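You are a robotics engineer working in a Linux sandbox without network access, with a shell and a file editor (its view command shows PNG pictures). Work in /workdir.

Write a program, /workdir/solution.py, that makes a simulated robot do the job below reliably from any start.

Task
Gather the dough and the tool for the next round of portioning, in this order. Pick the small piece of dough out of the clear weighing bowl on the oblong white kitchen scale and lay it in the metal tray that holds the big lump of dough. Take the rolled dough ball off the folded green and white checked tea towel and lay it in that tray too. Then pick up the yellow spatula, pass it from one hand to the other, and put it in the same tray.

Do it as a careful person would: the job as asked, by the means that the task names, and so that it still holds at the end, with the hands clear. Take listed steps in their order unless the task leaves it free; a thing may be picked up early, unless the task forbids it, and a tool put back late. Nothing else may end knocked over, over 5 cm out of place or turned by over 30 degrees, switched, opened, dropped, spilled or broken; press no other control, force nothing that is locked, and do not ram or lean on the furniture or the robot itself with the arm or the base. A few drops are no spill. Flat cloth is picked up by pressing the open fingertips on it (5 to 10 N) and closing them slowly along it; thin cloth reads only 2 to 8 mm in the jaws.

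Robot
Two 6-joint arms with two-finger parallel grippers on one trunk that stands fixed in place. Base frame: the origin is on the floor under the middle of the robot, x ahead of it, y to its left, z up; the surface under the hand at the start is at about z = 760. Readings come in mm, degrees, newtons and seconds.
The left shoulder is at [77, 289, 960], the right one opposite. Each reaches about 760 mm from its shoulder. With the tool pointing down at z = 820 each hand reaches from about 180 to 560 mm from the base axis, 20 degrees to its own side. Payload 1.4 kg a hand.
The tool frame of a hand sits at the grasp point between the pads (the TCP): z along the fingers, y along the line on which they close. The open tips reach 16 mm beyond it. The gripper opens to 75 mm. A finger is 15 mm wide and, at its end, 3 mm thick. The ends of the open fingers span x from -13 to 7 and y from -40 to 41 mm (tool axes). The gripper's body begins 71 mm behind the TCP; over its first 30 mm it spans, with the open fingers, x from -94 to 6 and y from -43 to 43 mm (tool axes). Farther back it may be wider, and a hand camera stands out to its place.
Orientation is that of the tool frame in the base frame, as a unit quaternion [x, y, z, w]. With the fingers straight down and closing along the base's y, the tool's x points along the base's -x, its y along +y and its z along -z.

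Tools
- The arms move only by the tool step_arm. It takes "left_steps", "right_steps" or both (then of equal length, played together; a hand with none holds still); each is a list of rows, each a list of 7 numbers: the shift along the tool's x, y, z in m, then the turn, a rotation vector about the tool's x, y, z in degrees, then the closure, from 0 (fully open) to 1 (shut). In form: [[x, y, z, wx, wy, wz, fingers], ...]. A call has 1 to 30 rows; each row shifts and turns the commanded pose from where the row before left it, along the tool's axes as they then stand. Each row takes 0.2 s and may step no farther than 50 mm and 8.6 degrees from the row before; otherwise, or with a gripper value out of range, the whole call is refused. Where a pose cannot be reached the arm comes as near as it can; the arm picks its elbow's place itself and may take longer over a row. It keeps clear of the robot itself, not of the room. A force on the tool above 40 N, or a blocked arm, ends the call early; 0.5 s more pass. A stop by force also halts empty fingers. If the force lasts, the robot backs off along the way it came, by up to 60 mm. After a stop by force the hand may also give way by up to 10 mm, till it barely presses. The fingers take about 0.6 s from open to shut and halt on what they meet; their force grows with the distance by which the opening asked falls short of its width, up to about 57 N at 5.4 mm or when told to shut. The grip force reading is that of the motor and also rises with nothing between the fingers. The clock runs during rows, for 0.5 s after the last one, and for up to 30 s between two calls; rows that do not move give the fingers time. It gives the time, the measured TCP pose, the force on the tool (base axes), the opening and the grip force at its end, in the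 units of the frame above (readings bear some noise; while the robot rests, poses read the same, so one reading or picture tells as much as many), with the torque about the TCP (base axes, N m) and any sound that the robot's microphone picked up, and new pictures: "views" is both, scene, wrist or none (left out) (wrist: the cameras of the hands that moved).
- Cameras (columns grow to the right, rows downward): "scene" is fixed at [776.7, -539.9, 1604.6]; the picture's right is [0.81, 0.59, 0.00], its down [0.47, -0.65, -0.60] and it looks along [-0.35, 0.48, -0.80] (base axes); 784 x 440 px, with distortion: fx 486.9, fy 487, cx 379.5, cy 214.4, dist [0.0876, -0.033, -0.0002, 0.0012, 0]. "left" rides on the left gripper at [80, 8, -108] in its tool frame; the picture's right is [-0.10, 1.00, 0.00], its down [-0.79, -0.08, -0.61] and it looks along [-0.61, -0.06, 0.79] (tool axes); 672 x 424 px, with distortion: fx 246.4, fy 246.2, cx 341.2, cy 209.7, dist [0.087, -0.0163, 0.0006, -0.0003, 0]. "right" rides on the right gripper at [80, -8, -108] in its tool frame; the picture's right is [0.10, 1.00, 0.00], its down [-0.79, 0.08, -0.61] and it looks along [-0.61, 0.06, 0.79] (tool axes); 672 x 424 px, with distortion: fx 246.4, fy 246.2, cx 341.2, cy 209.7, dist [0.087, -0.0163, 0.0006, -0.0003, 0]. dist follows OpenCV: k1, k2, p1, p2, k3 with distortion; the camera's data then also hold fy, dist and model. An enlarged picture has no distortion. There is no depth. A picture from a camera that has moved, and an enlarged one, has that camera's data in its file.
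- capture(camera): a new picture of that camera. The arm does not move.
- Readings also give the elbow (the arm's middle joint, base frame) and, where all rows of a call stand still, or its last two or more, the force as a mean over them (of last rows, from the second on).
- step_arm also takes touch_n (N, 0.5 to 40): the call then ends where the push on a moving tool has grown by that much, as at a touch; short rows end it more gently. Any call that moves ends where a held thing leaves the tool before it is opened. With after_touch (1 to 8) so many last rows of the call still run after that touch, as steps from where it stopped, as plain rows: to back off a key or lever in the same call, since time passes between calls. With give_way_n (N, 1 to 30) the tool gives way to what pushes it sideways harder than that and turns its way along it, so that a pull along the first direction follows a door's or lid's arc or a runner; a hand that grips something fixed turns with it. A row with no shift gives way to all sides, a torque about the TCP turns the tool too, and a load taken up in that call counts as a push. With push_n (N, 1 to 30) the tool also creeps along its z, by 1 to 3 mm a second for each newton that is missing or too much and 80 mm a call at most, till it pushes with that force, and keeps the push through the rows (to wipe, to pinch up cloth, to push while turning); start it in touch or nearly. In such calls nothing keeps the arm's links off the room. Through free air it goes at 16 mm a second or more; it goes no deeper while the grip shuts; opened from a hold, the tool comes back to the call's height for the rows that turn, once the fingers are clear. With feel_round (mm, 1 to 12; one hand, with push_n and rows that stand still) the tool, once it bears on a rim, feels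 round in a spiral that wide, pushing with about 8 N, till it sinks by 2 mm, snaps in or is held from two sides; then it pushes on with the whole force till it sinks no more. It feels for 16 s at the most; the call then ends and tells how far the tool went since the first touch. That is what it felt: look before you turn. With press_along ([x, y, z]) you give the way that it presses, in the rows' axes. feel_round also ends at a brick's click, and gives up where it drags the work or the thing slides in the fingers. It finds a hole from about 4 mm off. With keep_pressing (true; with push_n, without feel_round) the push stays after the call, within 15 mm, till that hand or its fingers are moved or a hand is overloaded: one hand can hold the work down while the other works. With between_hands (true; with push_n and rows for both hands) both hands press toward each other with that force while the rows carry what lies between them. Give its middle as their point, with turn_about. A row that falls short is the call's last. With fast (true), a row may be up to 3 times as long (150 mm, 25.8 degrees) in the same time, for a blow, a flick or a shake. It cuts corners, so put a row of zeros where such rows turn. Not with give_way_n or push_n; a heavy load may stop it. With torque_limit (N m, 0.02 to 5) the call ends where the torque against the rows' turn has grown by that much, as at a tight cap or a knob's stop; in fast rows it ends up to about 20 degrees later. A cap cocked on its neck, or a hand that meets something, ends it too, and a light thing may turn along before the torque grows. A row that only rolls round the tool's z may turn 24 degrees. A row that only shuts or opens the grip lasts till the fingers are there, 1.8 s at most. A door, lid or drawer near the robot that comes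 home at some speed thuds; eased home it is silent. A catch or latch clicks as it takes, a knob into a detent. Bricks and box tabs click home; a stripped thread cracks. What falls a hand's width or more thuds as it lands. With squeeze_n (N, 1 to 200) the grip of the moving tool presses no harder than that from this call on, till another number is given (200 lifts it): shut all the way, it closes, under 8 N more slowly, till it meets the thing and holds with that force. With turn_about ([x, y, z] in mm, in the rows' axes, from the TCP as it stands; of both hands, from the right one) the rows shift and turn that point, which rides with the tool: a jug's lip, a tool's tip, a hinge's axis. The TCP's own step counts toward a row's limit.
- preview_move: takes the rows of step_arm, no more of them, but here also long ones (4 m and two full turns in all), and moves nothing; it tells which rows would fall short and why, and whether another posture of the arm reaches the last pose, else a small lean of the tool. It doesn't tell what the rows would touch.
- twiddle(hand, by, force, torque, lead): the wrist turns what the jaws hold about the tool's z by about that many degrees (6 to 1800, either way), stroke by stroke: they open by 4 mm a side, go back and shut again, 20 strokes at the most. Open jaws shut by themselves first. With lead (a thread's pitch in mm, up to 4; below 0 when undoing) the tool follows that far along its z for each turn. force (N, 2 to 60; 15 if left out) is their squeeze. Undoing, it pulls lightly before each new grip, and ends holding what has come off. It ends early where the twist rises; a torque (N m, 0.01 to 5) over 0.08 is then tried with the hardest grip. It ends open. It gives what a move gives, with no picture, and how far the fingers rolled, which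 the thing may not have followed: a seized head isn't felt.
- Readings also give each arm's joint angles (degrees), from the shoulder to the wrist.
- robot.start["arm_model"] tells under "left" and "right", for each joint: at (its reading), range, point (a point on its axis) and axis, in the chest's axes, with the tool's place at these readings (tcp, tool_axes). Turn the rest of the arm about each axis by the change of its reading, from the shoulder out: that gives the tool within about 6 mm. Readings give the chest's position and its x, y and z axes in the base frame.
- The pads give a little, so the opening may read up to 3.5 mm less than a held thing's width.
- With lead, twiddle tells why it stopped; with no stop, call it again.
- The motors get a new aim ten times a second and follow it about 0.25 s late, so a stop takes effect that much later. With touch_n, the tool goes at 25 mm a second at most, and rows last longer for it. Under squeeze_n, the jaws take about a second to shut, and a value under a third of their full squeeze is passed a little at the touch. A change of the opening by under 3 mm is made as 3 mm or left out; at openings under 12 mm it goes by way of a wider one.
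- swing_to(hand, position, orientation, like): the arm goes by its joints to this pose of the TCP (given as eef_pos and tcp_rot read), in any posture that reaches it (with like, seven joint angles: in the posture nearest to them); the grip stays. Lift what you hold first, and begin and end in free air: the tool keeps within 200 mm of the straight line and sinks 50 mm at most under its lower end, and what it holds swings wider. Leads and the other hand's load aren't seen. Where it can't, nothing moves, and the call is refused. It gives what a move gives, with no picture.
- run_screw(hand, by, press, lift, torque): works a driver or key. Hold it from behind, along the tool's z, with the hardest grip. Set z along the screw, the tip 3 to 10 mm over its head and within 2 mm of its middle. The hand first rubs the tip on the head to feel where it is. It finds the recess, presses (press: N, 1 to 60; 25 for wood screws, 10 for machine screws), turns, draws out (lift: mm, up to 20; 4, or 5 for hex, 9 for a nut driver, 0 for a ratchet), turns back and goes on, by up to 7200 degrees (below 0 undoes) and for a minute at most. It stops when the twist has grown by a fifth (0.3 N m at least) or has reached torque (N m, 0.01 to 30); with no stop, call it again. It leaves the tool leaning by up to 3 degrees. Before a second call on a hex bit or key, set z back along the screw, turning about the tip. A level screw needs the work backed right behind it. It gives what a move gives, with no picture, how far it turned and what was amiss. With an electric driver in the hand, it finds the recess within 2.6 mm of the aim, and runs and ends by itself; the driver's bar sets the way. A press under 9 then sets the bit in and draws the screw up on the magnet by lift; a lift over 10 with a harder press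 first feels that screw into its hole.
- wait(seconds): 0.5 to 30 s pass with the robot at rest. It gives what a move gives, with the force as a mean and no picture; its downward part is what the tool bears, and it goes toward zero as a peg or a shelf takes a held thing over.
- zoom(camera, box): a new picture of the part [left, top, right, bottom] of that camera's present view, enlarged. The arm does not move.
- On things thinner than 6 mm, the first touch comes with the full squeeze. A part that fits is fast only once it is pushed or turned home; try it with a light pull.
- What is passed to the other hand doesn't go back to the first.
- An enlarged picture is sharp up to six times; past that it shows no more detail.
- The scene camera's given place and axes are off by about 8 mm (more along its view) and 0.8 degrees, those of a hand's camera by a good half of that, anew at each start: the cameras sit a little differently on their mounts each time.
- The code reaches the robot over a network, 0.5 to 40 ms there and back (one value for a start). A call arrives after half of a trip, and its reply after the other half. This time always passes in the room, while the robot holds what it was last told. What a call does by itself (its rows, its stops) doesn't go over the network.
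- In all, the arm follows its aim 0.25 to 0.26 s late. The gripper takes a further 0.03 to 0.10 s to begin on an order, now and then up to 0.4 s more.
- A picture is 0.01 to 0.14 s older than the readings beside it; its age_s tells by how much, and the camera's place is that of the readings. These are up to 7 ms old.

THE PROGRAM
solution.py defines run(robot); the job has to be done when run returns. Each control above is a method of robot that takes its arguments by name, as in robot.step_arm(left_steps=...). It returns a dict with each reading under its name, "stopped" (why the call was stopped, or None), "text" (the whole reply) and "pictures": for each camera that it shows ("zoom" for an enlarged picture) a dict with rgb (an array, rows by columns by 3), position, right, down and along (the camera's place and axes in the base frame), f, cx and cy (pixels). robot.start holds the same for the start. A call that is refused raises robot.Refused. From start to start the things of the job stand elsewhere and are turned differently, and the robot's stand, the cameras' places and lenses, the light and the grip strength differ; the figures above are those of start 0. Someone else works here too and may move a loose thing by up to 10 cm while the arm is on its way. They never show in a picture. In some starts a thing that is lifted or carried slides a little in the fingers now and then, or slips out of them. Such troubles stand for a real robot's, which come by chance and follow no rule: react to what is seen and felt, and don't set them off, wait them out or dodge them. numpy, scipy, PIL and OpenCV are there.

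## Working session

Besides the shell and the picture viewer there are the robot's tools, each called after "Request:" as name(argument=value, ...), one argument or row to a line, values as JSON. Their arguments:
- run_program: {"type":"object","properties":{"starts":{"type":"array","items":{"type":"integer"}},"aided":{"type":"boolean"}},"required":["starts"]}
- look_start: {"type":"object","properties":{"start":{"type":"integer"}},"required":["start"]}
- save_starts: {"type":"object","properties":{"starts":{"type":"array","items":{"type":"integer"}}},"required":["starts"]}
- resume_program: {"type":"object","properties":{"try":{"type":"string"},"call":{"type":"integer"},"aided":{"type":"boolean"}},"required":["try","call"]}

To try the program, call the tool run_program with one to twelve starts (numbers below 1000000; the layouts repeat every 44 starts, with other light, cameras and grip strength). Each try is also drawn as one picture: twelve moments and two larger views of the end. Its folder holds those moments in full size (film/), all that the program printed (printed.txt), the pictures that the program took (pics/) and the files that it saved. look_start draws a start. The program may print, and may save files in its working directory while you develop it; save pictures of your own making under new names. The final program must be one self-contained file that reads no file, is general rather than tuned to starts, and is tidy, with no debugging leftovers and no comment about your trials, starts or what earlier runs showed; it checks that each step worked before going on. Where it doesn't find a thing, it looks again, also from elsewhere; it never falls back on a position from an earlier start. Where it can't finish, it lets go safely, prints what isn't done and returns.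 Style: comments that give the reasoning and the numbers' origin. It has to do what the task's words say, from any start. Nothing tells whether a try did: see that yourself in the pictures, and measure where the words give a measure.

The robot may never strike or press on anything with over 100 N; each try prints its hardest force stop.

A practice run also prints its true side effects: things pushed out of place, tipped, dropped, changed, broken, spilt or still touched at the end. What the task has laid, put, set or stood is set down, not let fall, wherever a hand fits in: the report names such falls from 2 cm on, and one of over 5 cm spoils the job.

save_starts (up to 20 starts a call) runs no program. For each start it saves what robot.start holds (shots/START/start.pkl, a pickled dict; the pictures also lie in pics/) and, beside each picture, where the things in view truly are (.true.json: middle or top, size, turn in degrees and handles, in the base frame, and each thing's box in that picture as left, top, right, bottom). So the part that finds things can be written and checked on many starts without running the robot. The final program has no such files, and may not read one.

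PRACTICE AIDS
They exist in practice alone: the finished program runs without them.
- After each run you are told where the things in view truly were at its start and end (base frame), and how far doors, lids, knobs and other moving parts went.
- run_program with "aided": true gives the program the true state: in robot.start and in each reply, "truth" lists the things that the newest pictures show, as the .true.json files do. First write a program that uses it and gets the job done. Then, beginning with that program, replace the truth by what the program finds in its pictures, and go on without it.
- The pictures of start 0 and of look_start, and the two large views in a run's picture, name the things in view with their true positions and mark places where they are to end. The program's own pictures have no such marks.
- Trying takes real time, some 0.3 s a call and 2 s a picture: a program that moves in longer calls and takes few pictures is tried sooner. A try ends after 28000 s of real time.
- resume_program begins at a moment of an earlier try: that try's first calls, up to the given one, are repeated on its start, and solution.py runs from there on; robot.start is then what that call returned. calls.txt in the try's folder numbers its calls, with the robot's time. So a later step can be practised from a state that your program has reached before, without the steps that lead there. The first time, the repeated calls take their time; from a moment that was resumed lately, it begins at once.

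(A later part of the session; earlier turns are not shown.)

View /workdir/dev/m1.png

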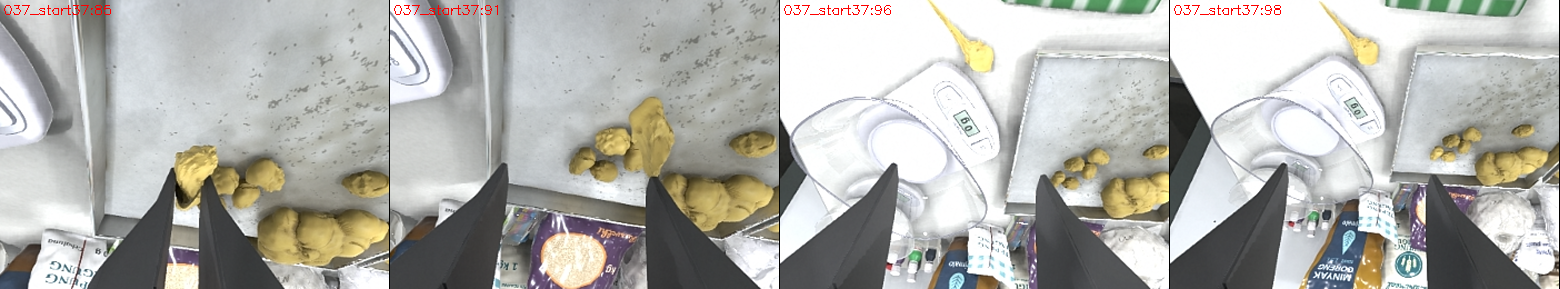

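```bash
cd /workdir; wc -l src/*.py; cat src/i_job.py
```

```text
   181 src/a_base.py
   149 src/b_view.py
   224 src/c_calib.py
   165 src/d_find.py
   125 src/e_eyes.py
   317 src/f_move.py
   266 src/g_plan.py
   193 src/h_bench.py
   510 src/i_job.py
  2130 total


# ---------------------------------------------------------------- the steps of the job

ATTEMPTS = 8


class Thing:
    """Something to be laid in the work tray. Subclasses say how it is seen, gripped and laid."""

    def __init__(self, bench, name):
        self.bench, self.room, self.name = bench, bench.room, name
        self.arm = None                # the arm that last gripped it
        self.lost = False              # whether it has to be looked for

    @property
    def held(self):
        return self.arm is not None and self.arm.load is not None

    @property
    def done(self):
        return self.arm is not None and not self.held and not self.lost and self.in_tray()

    def deliver(self):
        """Do the step, and after a mishap take it up again from wherever the thing now is."""
        for attempt in range(ATTEMPTS):
            try:
                if attempt:
                    self.bench.withdraw()
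                if self.held:
                    self.check_grip()
                else:
                    self.pick_up()
                self.lay_down()
                if self.done:
                    return
                print(f"{self.name}: it doesn't lie in the tray")
            except Trouble as trouble:
                print(f"{self.name}: {trouble}")
        if self.held:
            self.put_aside()
        if not self.done:              # it may have slipped into a part of the tray out of reach
            raise Trouble(f"{self.name} didn't get into the tray in {ATTEMPTS} attempts")

    def check_grip(self):
        if not self.follow_grip():
            self.note_release()
            self.arm.load, self.lost = None, True
            raise Trouble(f"it isn't in the {self.arm.hand} hand any more")

    def find(self):
        """Look where it was, and then from elsewhere."""
        self.lost = True
        for view in self.bench.look_round(self.place):
            if self.spot(view, anywhere=True):
                self.lost = False
                return
        raise Trouble("it is nowhere to be seen")

    def veil(self):
        """Points round it, if it has to be seen through the bowl."""
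        return None

    def approach(self, arm, aim, opening):
        """Come to 28 mm over the pose aim(), the nearest from which the fingers hide nothing.

        Each look on the way down makes the aim better, and the bowl's rim spoils some.
        """
        first = self.place
        self.bench.move(arm, arm.above(aim(), 110))
        arm.open(opening)
        for height in (65, 28, 28):
            self.spot(self.bench.eyes.take(arm.hand, veil=self.veil()))
            if np.linalg.norm(self.place - first) > 20:
                raise Trouble("it has been moved")
            if arm.miss(arm.above(aim(), height)) > 6:
                arm.go(arm.above(aim(), height), pace=12)

    def place_in(self, tray):
        """The hand's pose for laying it down in a tray."""
        cost, pose = self.plan_place(tray)
        if cost > 25:
            raise Trouble("there is no free place for it within reach")
        return pose

    def put_in_tray(self):
        """Carry it over the tray, see that the tray is still there, and lay it down."""
        bench, arm = self.bench, self.arm
        for _ in range(3):
            bench.move(arm, arm.above(self.place_in(bench.tray), 40))
            if not bench.tray_has_moved([bench.eyes.look("scene")]):
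                break
        self.check_grip()
        self.set_down(self.place_in(bench.tray))

    def put_aside(self):
        """On giving up: lay it on a tray's worth of bare table in front of the robot."""
        pose = self.place_in(Tray(np.array([300.0, 150 * SIDE[self.arm.hand], 0]), []))
        self.bench.move(self.arm, self.arm.above(pose, 40))
        self.set_down(pose)

    def set_down(self, pose):
        """Lower it, open just enough, and draw the fingers out along themselves before they rise."""
        arm = self.arm
        arm.settle(pose, within=3)
        self.note_release()
        arm.open(arm.opening + 14)
        arm.go(backed(arm.pose, 25), pace=10)
        arm.go(arm.shifted(arm.pose, 45 * Z), pace=20)
        arm.open()


class Bowl:
    """The weighing bowl. It is slid nearer if the piece is out of reach, and back afterwards."""

    def __init__(self, bench, lie):
        self.bench, self.room = bench, bench.room
        self.touched = False           # till then, wherever it stands is its place
        self.note(lie)

    @property
    def arm(self):
        return self.bench.arms["left" if self.room.scale[1] > 0 else "right"]

    def note(self, lie):
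        self.room.bowl = lie
        self.room.scale = self.room.scale if self.touched else lie
        self.room.redraw()

    def holds(self, point):
        return point[2] > SCALE + 5 and BOWL.share(*own_plane(self.room.bowl, point)) < 0.9

    def is_at(self, lie, shift=12, angle=15):
        off = self.room.bowl - lie
        return np.hypot(*off[:2]) < shift and abs(off[2]) < angle

    def inspect(self):
        """Find its rim again, if need be with a hand: from high up, lest small errors distort it."""
        bench, guess = self.bench, self.room.bowl
        lie, score = BOWL.follow([bench.overview()], guess, 100)
        if score < 0.35:
            view = bench.look_at(self.arm, np.r_[guess[:2], BOWL.level], 110, 290)
            lie, score = BOWL.follow([view], guess, 100)
        if score > 0.35:
            self.note(lie)

    def watch(self):
        """The hand's pose in the frame of the bowl, which the pinch has turned a little."""
        lie, score = BOWL.follow([self.bench.eyes.look("scene")], self.room.bowl, 30)
        if score > 0.3 and self.is_at(lie, 35, 20):
            self.note(lie)
        return chained(undone(level_pose(self.room.bowl, 0)), self.arm.pose)

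    def stroke(self, goal):
        """Pinch the wall and slide it toward a lie. 25 N are plenty for its 2 N of friction."""
        arm = self.arm
        grip, rise, way = plan_stroke(arm, self.room, goal)
        pose = chained(level_pose(self.room.bowl, 0), grip)
        self.bench.move(arm, chained(pose, rise))
        arm.open(RIM_OPENING)
        try:
            arm.settle(pose, within=4)
            if arm.set_fingers(0, squeeze_n=25) < 1.5:         # the wall reads 3 mm or more
                return
            for lies in (way, way[-1:]):
                grip = self.watch()
                for lie in lies:
                    pose = chained(level_pose(lie, 0), grip)
                    if arm.spare(pose) < -3:
                        return
                    arm.go(pose, pace=10)
                    self.room.bowl = lie
        finally:
            arm.open(RIM_OPENING)
            arm.go(arm.shifted(chained(arm.pose, rise)), pace=15)
            self.room.redraw()

    def slide(self, goal):
        self.touched = True
        for _ in range(5):
            self.stroke(goal)
            self.inspect()
            if self.is_at(goal):
                return
        raise Trouble("the bowl doesn't follow the hand")

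    def put_back(self):
        if self.touched:
            self.inspect()
            if not self.is_at(self.room.scale, 20, 18):
                self.slide(self.room.scale)


class Dough(Thing):
    """A piece or a ball of dough."""

    def __init__(self, bench, name, place, bowl):
        super().__init__(bench, name)
        self.place, self.bowl, self.mark = place, bowl, None
        self.origin = place            # where it was last picked up
        self.radius, self.focus = 13.0, np.zeros(3)
        self.rivals = []               # other dough that it must not be mistaken for
        self.keep_free = None          # points of the tray that are kept for something else
        self.held_at = None

    def spot(self, view, anywhere=False):
        """Take in a view of it, if it shows near where it was, or near the way that it has come."""
        calibration = self.bench.calibration
        way = np.linspace(self.place, self.origin, 20 if anywhere else 1)
        found = [(np.linalg.norm(middle - way, axis=1).min(), blob, middle)
                 for blob, middle in self.bench.loose_dough(view)
                 if all(blob.miss(rival.place) > 15 for rival in self.rivals)]
        distance, blob, middle = min(found, key=lambda f: f[0], default=(np.inf, None, None))
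        if distance > (300 if anywhere else 130):
            return False
        if view.camera == "scene" or not self.shows_whole(blob):       # good for a rough place
            if self.mark is None or blob.miss(self.place) > 20:
                self.place = middle
            return True
        if self.mark is not None and blob not in view.paired.values():
            calibration.sight(view, {self.mark: blob})
        if blob not in view.paired.values():
            self.unmark()
            calibration.sight(view, {calibration.add_mark(blob, middle[2], 2.5): blob})
        self.mark = next(mark for mark, spot in view.paired.items() if spot is blob)
        self.place = calibration.marks[self.mark].copy()
        return True

    def veil(self):
        return self.place + block(*[(-23, 23)] * 3) if self.bowl.holds(self.place) else None

    def shows_whole(self, blob):
        """Whether nothing cuts a blob of it, as far as its size is known."""
        away = self.place - blob.view.pose[0]
        across = np.linalg.norm(np.cross(self.focus, unit(away)))
        size = np.sqrt(self.radius * np.hypot(self.radius, across)) / np.linalg.norm(away)
        return blob.whole and (self.mark is None or 0.86 < blob.radius / size < 1.16)

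    def unmark(self):
        if self.mark is not None:
            self.bench.calibration.forget(self.mark)
        self.mark = None

    def best_plan(self):
        """The cost of the whole step with the better arm, that arm, its grip and its opening."""
        plans = []
        for arm in self.bench.arms.values():
            cost, pose, opening = plan_dough_grip(arm, self.room, self.place, self.radius, self.focus)
            cost += plan_dough_place(arm, self.room, self.bench.tray, PAD, self.keep_free)[0]
            plans.append((cost, arm, pose, opening))
        return min(plans, key=lambda plan: plan[0])

    def inspect(self):
        """Look at it for its place and shape, from high enough to see over the bowl's rim."""
        arm = self.best_plan()[1]
        self.unmark()
        for height in (250, 290, 200):
            view = self.bench.look_at(arm, self.place, 70, height, self.veil())
            if self.spot(view) and self.mark in view.paired:
                self.radius, self.focus = view.paired[self.mark].spheroid(self.place[2])
                return
        self.lost = True
        raise Trouble("it doesn't show where it was")

    def bring_near(self):
        """Slide the bowl, if that makes the grip clearly easier."""
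        arm, before, shape = self.bowl.arm, self.room.bowl, (self.place, self.radius, self.focus)
        direct = plan_dough_grip(arm, self.room, *shape)[0]
        if direct > 4.5 and (plan := plan_bowl_turn(arm, self.room, *shape))[0] + 2 < direct:
            self.unmark()
            self.bowl.slide(plan[1])
            self.place = placed(motion_between(before, self.room.bowl), self.place[None])[0]
            self.inspect()

    def chord(self, direction):
        """Its thickness through the middle."""
        along = (direction @ self.focus) ** 2 / (self.radius ** 2 + self.focus @ self.focus)
        return 2 * self.radius / np.sqrt(1 - along)

    def pick_up(self):
        if self.lost:
            self.find()
        if self.bowl.holds(self.place):
            self.bowl.inspect()
        self.inspect()
        if self.bowl.holds(self.place):
            self.bring_near()
            self.bowl.touched = True
        cost, arm, pose, opening = self.best_plan()
        if cost > 30:
            raise Trouble("no hand can get at it")
        offset = pose[0] - self.place
        self.approach(arm, lambda: (self.place + offset, pose[1]), opening)
        arm.settle(arm.shifted((self.place + offset, pose[1])))
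        self.held_at = (self.place - arm.pose[0]) @ arm.pose[1] * [1, 0, 1]
        self.unmark()
        self.close_on(arm, self.chord(pose[1][:, 1]))
        self.origin, self.arm, arm.load = self.place, arm, self.held_at + block(*[(-14, 14)] * 3)
        arm.go(arm.above(arm.pose, 45), pace=10)
        self.check_grip()

    def close_on(self, arm, chord):
        """Dough yields under 1 N, the least squeeze there is, so it is gripped by width instead.

        The fingers close in steps, since a quick squeeze dents it deeper than they end up. They
        aim for a dent of 3.5 mm, allowing for a piece held askew to turn and get narrower.
        """
        for width in np.arange(1.5 * self.radius + 0.25 * chord - 3.5, chord + 4, 4.5)[::-1]:
            arm.set_fingers(width, squeeze_n=200)
        while arm.opening > 15.5 and not arm.presses():        # under 12 mm they would open first
            arm.set_fingers(arm.opening - 3.5)
        arm.closure = 1 - arm.opening / OPEN   # or what is left of the way is later made as 3 mm

    def follow_grip(self):
        """Whether the hand's camera shows it between the fingertips; notes where it has slid to."""
        view = self.bench.eyes.take(self.arm.hand)
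        view.pose = self.bench.calibration.mounted(self.arm.hand)
        # Only a disc little larger than itself is looked at, since other dough may lie behind it.
        across = unit(np.cross(Y, self.held_at - view.pose[0]))
        disc = np.vstack([np.outer(CIRCLE[:, 0], radius * across) + radius * CIRCLE * Y
                          for radius in 17 * np.sqrt(np.linspace(0.05, 0.95, 10))])
        for _ in range(2):
            dough = view.sample(view.dough, self.held_at + disc)
            if dough.mean() > 0.3:
                self.held_at = self.held_at + dough @ disc / dough.sum() * [1, 0, 1]
        return view.sample(view.dough, self.held_at + 5 * CIRCLE).mean() > 0.6

    def note_release(self):
        self.place = placed(self.arm.pose, self.held_at[None])[0]
        self.place[2] = self.room.level(self.place) + DOUGH_MIDDLE

    def plan_place(self, tray):
        return plan_dough_place(self.arm, self.room, tray, self.held_at, self.keep_free)

    def lay_down(self):
        self.put_in_tray()
        if not self.spot(self.bench.eyes.look(self.arm.hand)):
            self.find()
        tray = self.bench.tray
        tray.filled |= self.in_tray() & (np.linalg.norm(tray.cells() - self.place, axis=1) < 17)
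        self.room.redraw()

    def in_tray(self):
        return self.bench.tray.holds(self.place)


class Spatula(Thing):
    """The spatula, which goes from one hand to the other on its way."""
    SQUEEZE = 35.0                     # it is hard, and must not swing when held off its middle
    WIDTHS = (6, 16)                   # the handle's 11.6 mm, less the pads' give
    # The doubt in its pose when it lies, when it may lean on something, and when it is held.
    LYING, LEANING, HELD = (1, 1, 10, 15, 15, 2.5), (8, 8, 20, 30, 30, 12), (4, 8, 4, 7, 5, 6)

    def __init__(self, bench, pose):
        super().__init__(bench, "the spatula")
        self.lying, self.grip, self.passed = pose, None, False

    @property
    def pose(self):
        return chained(self.arm.pose, undone(self.grip)) if self.held else self.lying

    @property
    def place(self):
        return self.pose[0]

    def fitted(self, views, guess, play):
        """Its pose near a guess, or None if the views don't bear that out."""
        outlines = []
        for view in views:
            origin, rot = chained(undone(guess), view.pose)
            outlines.append((view, yellow_outline(view, lambda r: off_spatula(origin, r @ rot.T) < 30)))
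        if sum(len(rays) for _, rays in outlines) < 60:
            return None
        pose, share = fit_spatula(outlines, guess, np.array(play))
        return pose if share > 0.7 else None

    def spot(self, view, anywhere=False):
        pose = None if anywhere else self.fitted([view], self.lying, self.LYING)
        pose = pose or find_spatula(view) or find_spatula(view, play=self.LEANING)
        self.lying = pose or self.lying
        return pose is not None

    def givings(self, givers):
        """The ways of taking it up, as (cost, arm, the other arm, grip); by the blade is better."""
        return [(cost + 0.025 * along, arm, self.bench.other(arm), grip)
                for arm in givers for along in (BY_BLADE, BY_RING) for yaw in (0, 180)
                for cost, grip in [plan_spatula_grip(arm, self.room, self.lying, along, yaw)]]

    def best_plan(self):
        """The arm that is to take it up, and its grip. Once passed, it stays with the taker."""
        beds = spatula_beds(self.room, self.bench.tray)
        if not self.passed:
            return plan_pass(self.room, beds, self.givings(self.bench.arms.values()))[:2]
        cost, grip = min([(cost + plan_spatula_place(arm, self.room, beds, grip)[0], grip)
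                          for cost, arm, _, grip in self.givings([self.arm]) if grip],
                         key=lambda plan: plan[0], default=(np.inf, None))
        if cost > 30:
            raise Trouble(f"it is out of the {self.arm.hand} hand's reach")
        return self.arm, grip

    def bed(self):
        """The points of the tray that it will need, if things stay as they are."""
        beds = spatula_beds(self.room, self.bench.tray)
        giver, _, taking, _ = plan_pass(self.room, beds, self.givings(self.bench.arms.values()))
        pose = plan_spatula_place(self.bench.other(giver), self.room, beds, taking)[1]
        return placed(chained(pose, undone(taking)), SPATULA)

    def hold(self, arm, grip):
        self.arm, self.grip, arm.load = arm, grip, placed(undone(grip), SPATULA)

    def clamps(self, arm):
        """Shut the fingers, or keep them shut, and tell whether they stop on the handle."""
        return self.WIDTHS[0] < arm.set_fingers(0, squeeze_n=self.SQUEEZE) < self.WIDTHS[1]

    def follow_grip(self):
        """Whether it is still in the fingers; notes how it now sits there."""
        if not self.clamps(self.arm):
            return False
        pose = self.fitted([self.bench.eyes.take(self.arm.hand)], self.pose, self.HELD)
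        if pose is not None:
            self.hold(self.arm, chained(undone(pose), self.arm.pose))
        return True

    def note_release(self):
        self.lying = chained(self.arm.pose, undone(self.grip))

    def pick_up(self):
        self.find()
        arm, grip = self.best_plan()
        self.approach(arm, lambda: chained(self.lying, grip), HANDLE_OPENING)
        # The tips are aimed 2 mm into the table, which the soft arm turns into a light touch.
        arm.go(chained(self.lying, (grip[0] - 2 * Z, grip[1])), pace=6)
        if not self.clamps(arm):
            raise Trouble(f"the {arm.hand} fingers missed the handle")
        self.hold(arm, grip)
        # An end that lies under the beam has 20 mm of headroom, so it is drawn out low.
        points = placed(self.lying, SPATULA)
        under = BEAM_FRONT + 12 - points[abs(points[:, 1]) < BEAM_END + 12, 0].min(initial=1e3)
        if under > 0:
            arm.go(arm.shifted(arm.pose, 8 * Z), pace=8)
            arm.go(arm.shifted(arm.pose, under * X), pace=10)
        arm.go(arm.shifted(arm.pose, 35 * Z), pace=10)
        self.check_grip()

    def hand_over(self):
        bench, giver, taker = self.bench, self.arm, self.bench.other(self.arm)
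        _, _, taking, meeting = plan_pass(self.room, spatula_beds(self.room, bench.tray),
                                          [(0.0, giver, taker, self.grip)])
        bench.move(giver, chained(meeting, self.grip))
        self.check_grip()
        taker.open(HANDLE_OPENING)
        travel(taker, self.room, chained(self.pose, backed(taking, STANDOFF)))
        # Only the taker's own camera tells where the handle is from that hand's point of view.
        pose = self.pose
        for distance in (28, 16):
            pose = self.fitted([bench.eyes.take(taker.hand)], pose, self.HELD)
            if pose is None:
                raise Trouble(f"the {taker.hand} hand doesn't see it")
            taker.settle(chained(pose, backed(taking, distance)), within=3)
        taker.settle(chained(pose, taking))
        if not self.clamps(taker):
            raise Trouble(f"the {taker.hand} fingers missed the handle")
        giver.open(HANDLE_OPENING)
        self.hold(taker, chained(undone(pose), taker.pose))
        self.passed = True
        giver.go(backed(giver.pose, STANDOFF), pace=15)
        bench.park(giver)
        self.check_grip()

    def plan_place(self, tray):
        return plan_spatula_place(self.arm, self.room, spatula_beds(self.room, tray), self.grip)

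    def lay_down(self):
        if not self.passed:
            self.hand_over()
        self.put_in_tray()
        self.find()

    def in_tray(self):
        return self.passed and self.bench.tray.holds(placed(self.lying, SPATULA)).all()


def find_things(bench):
    """The bowl, and the piece, the ball and the spatula, from a survey of the table."""
    bench.survey()
    lie, place = bench.search("the bowl with the piece of dough", bench.find_bowl)
    bowl = Bowl(bench, lie)
    piece = Dough(bench, "the piece of dough", place, bowl)
    ball = Dough(bench, "the dough ball", bench.search("the ball", bench.find_ball), bowl)
    spatula = Spatula(bench, bench.search("the spatula", lambda views: next(
        filter(None, map(find_spatula, views)), None)))
    piece.rivals, ball.rivals = [ball], [piece]
    piece.keep_free = ball.keep_free = spatula.bed()
    return bowl, (piece, ball, spatula)


def run(robot):
    bench, bowl, things = Bench(robot), None, ()
    try:
        bowl, things = find_things(bench)
        for thing in things:
            thing.deliver()
    except (Trouble, robot.Refused) as trouble:
        left = ", ".join(thing.name for thing in things if not thing.done) or "everything"
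        print(f"Stopped: {trouble}. Still to be put in the tray: {left}.")
    for step in [bench.withdraw] + ([bowl.put_back, bench.withdraw] if bowl else []):
        try:
            step()
        except (Trouble, robot.Refused) as trouble:
            print(f"Not tidied up: {trouble}.")
```

```bash
cd /workdir; cat src/h_bench.py; cat dev/build.py; cat dev/ed.py
```

```text
# ---------------------------------------------------------------- getting to know the table

# Level, tilts, lean and roll of the looks that calibrate a hand. They differ in every wrist joint,
# and keep the tips 60 mm above the bowl, the tallest thing within reach.
STANCES = [(TABLE + 210, (0, 10), 0, [0]), (TABLE + 180, (20, 30), 15, [45]),
           (TABLE + 180, (10, 20, 30), -15, [-45]), (TABLE + 240, (20, 30, 40), 0, [0]),
           (TABLE + 180, (0, 10, 20), 0, [80]), (TABLE + 180, (0, 10, 20), 0, [-80])]


class Bench:
    """The arms, the cameras and what is known about the table."""

    def __init__(self, robot):
        self.calibration = Calibration(robot.start)
        self.arms = {hand: Arm(robot, self.calibration, hand) for hand in SIDE}
        self.eyes = Eyes(robot, self.calibration, self.arms)
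        self.room, self.tray = Room(), None
        self.first = {name: self.eyes.take(name, picture)
                      for name, picture in robot.start["pictures"].items()}
        self.views = []                # those of the survey

    def other(self, arm):
        return self.arms[OTHER[arm.hand]]

    @staticmethod
    def parking(arm):
        """Out to the side and up: clear of the other arm's way and of the scene camera's view."""
        place = arm_base(arm.hand) + [163, 163 * SIDE[arm.hand], 60]
        return place, pointing(arm.hand, place)

    def parked(self, arm):
        return arm.miss(self.parking(arm)) < 40

    def park(self, *arms):
        for arm in arms:
            if not self.parked(arm):
                travel(arm, self.room, self.parking(arm))
                if arm.load is None and arm.closure:
                    arm.open()

    def move(self, arm, pose):
        self.park(self.other(arm))
        travel(arm, self.room, pose)

    def withdraw(self):
        """After a mishap, draw the empty hands out of whatever they are near."""
        for arm in self.arms.values():
            if arm.load is None and not self.parked(arm):
                arm.open(max(arm.opening, HANDLE_OPENING))
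                arm.go(backed(arm.pose, 25), pace=10)
                self.park(arm)

    def overview(self):
        self.park(*self.arms.values())
        return self.eyes.look("scene")

    def look_at(self, arm, place, radius, height=165, veil=None):
        """A view from above of a place, and as far as possible of a circle round it."""
        points = place + np.vstack([radius * CIRCLE, 30 * CIRCLE, 15 * CIRCLE])
        self.move(arm, plan_look(arm, self.first[arm.hand], points, TABLE + height, range(0, 51, 10)))
        return self.eyes.look(arm.hand, veil)

    def look_round(self, near=None):
        """Views from one place after another, for as long as they are asked for."""
        yield self.overview()
        sweep = [(arm, arm_base(arm.hand) * [1, 1, 0] + [out * cos(a), out * sin(a), TABLE])
                 for arm in self.arms.values() for out in (330, 560) for a in (-60, -20, 20, 60)]
        if near is not None:
            sweep.sort(key=lambda stop: np.linalg.norm(stop[1] - near))
            sweep = [(sweep[0][0], near)] + sweep[:5]
        for arm, place in sweep:
            yield self.look_at(arm, place, 130)

    def calibrate(self):
        """Let each hand look at the landmarks until its errors are known."""
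        self.park(*self.arms.values())
        self.views.append(self.eyes.take("scene"))
        self.eyes.learn(self.views[0])
        if len(self.calibration.marks) < 5:
            raise Trouble("the scene camera shows neither the towel nor the dough balls")
        # Balls that merge in the scene's picture are worth a look too. The hand that is nearer
        # goes first, and finds more landmarks for the other.
        dough = [spot.at(TRAY_FLOOR) for spot in self.views[0].spots if spot.kind == "dough"]
        for hand in sorted(SIDE, key=lambda hand: -SIDE[hand] * self.calibration.marks[:, 1].mean()):
            arm, views, fresh = self.arms[hand], [], [self.first[hand]]
            for stance in STANCES:
                sights = np.vstack([self.calibration.marks, *dough])
                self.move(arm, plan_look(arm, self.first[hand], sights, *stance))
                fresh.append(self.eyes.take(hand))
                if not views and len(fresh) < 4:
                    continue
                if not views:
                    self.eyes.find_fingertips(fresh)
                for view in sorted(fresh, key=lambda v: -sum(spot.whole for spot in v.spots)):
                    self.eyes.learn(view)
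                views, fresh = views + fresh, []
                if sum(len(view.paired) >= 5 for view in views) >= 3:
                    break
            if self.calibration.doubt(hand) > 2.5:
                raise Trouble(f"the {hand} hand's camera recognises nothing on the table")
            self.views += views
        self.eyes.refreshed(self.views)

    def search(self, what, find):
        """What find(views) makes of the survey's views, with more of them if it needs more."""
        more = self.look_round()
        while (found := find(self.views)) is None:
            self.views.append(next(more, None))
            if self.views[-1] is None:
                raise Trouble(f"{what} is nowhere to be seen")
        return found

    def survey(self):
        self.calibrate()
        self.tray = self.search("the tray with the lump of dough", find_work_tray)
        self.room.trays = [self.tray]
        marks, kinds = self.calibration.marks, np.array(self.calibration.kinds)
        balls = marks[(kinds == "dough") & (marks[:, 2] < TOWEL + 5) & ~self.tray.holds(marks)]
        if len(balls) > 3:
            self.room.trays += filter(None, [find_tray(self.views, np.median(balls, 0))])
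        self.room.checks = marks[kinds == "check"]
        self.room.redraw()

    def loose_dough(self, view):
        """The bits of dough within reach that are no part of a tray's stock, as (blob, middle)."""
        for blob in view.spots:
            if blob.kind != "dough":
                continue
            middle, bowl = blob.at(BOWL_FLOOR + DOUGH_MIDDLE), self.room.bowl
            reach = min(np.linalg.norm((middle - arm_base(hand))[:2]) for hand in SIDE)
            if bowl is None or BOWL.share(*own_plane(bowl, middle)) > 0.8:
                middle = blob.at((TOWEL if on_towel(blob) else TRAY_FLOOR) + DOUGH_MIDDLE)
            # A ball's radius is 13 mm, a piece's 11 to 16, and the bowl's rim may hide half of it.
            if reach < 740 and 7 < blob.size(middle[2]) < 23 and not any(
                    tray.stocked(middle) for tray in self.room.trays):
                yield blob, middle

    def bowl_round(self, view, place):
        """The lie of a bowl round a place, and its rim's score if it stands clear of the trays."""
        lie, score = BOWL.fit([view], place, 85)
        return lie, score * all(TRAY.share(*own_plane(tray.lie, lie)) > 1.3
                                for tray in self.room.trays)

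    def find_bowl(self, views):
        """The bowl's lie, and the place of the piece that lies alone in it."""
        for view in views:
            found = []
            for blob, middle in self.loose_dough(view):
                place = blob.at(BOWL_FLOOR + DOUGH_MIDDLE)
                if (steepness(unit(place - view.pose[0])) > 20 and not on_towel(blob)
                        and not in_company(blob) and not self.tray.holds(middle)):
                    found.append((*self.bowl_round(view, place), place))
            lie, score, place = max(found, key=lambda f: f[1], default=(None, 0, None))
            if score > 0.3:            # the clear rim scores from 0.33 to 0.73
                return lie, place
        return None

    def find_ball(self, views):
        return next((middle for view in views for blob, middle in self.loose_dough(view)
                     if on_towel(blob)), None)

    def tray_has_moved(self, views):
        """Check the work tray's lie, and follow it if its rim shows clearly better elsewhere."""
        stayed = TRAY.fit(views, self.tray.lie, 4)[1]
        lie, score = TRAY.follow(views, self.tray.lie, 110)
        if score < max(0.35, 1.5 * stayed):
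            return False
        self.tray.lie = lie
        self.room.redraw()
        return True


def find_tray(views, inside):
    """The tray round a point. A true rim scores over 0.5, chance edges under 0.4."""
    for view in views:
        lie, score = TRAY.fit([view], inside, 125)
        if score > 0.42:
            return Tray(lie, views)
    return None


def find_work_tray(views):
    """The tray round the lump, the only dough that covers a disc of 20 mm radius in all views."""
    x, y = np.meshgrid(np.arange(50.0, 900, 3), np.arange(-800.0, 800, 3))
    points = np.stack([x, y, 0 * x + TRAY_FLOOR + 15], -1)
    shown = np.array([view.shows(points) for view in views])
    dough = np.array([view.sample(ndimage.binary_closing(view.dough, iterations=2), points)
                      for view in views]) * shown
    radii = 3 * ndimage.distance_transform_edt((dough.sum(0) > 0.75 * shown.sum(0))
                                               & (shown.sum(0) >= 2))
    return find_tray(views, points[radii == radii.max()][0]) if radii.max() > 20 else None
import glob,sys
txt=''.join(open(f).read() for f in sorted(glob.glob('/workdir/src/*.py')))
open('/workdir/dev/core.py','w').write(txt)
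if len(sys.argv)>1:
    open('/workdir/solution.py','w').write(txt+(open('/workdir/dev/wrap.py').read() if sys.argv[1]=='dev' else ''))
def rep(f,a,b):
    f=f if '/' in f else f'/workdir/src/{f}.py'
    t=open(f).read(); assert t.count(a)==1,(a,t.count(a)); open(f,'w').write(t.replace(a,b))
def span(f,a,b,new):
    f=f if '/' in f else f'/workdir/src/{f}.py'
    t=open(f).read(); assert t.count(a)==1,(a,t.count(a)); i=t.index(a); k=t.index(b,i) if b else len(t); open(f,'w').write(t[:i]+new+t[k:])
```

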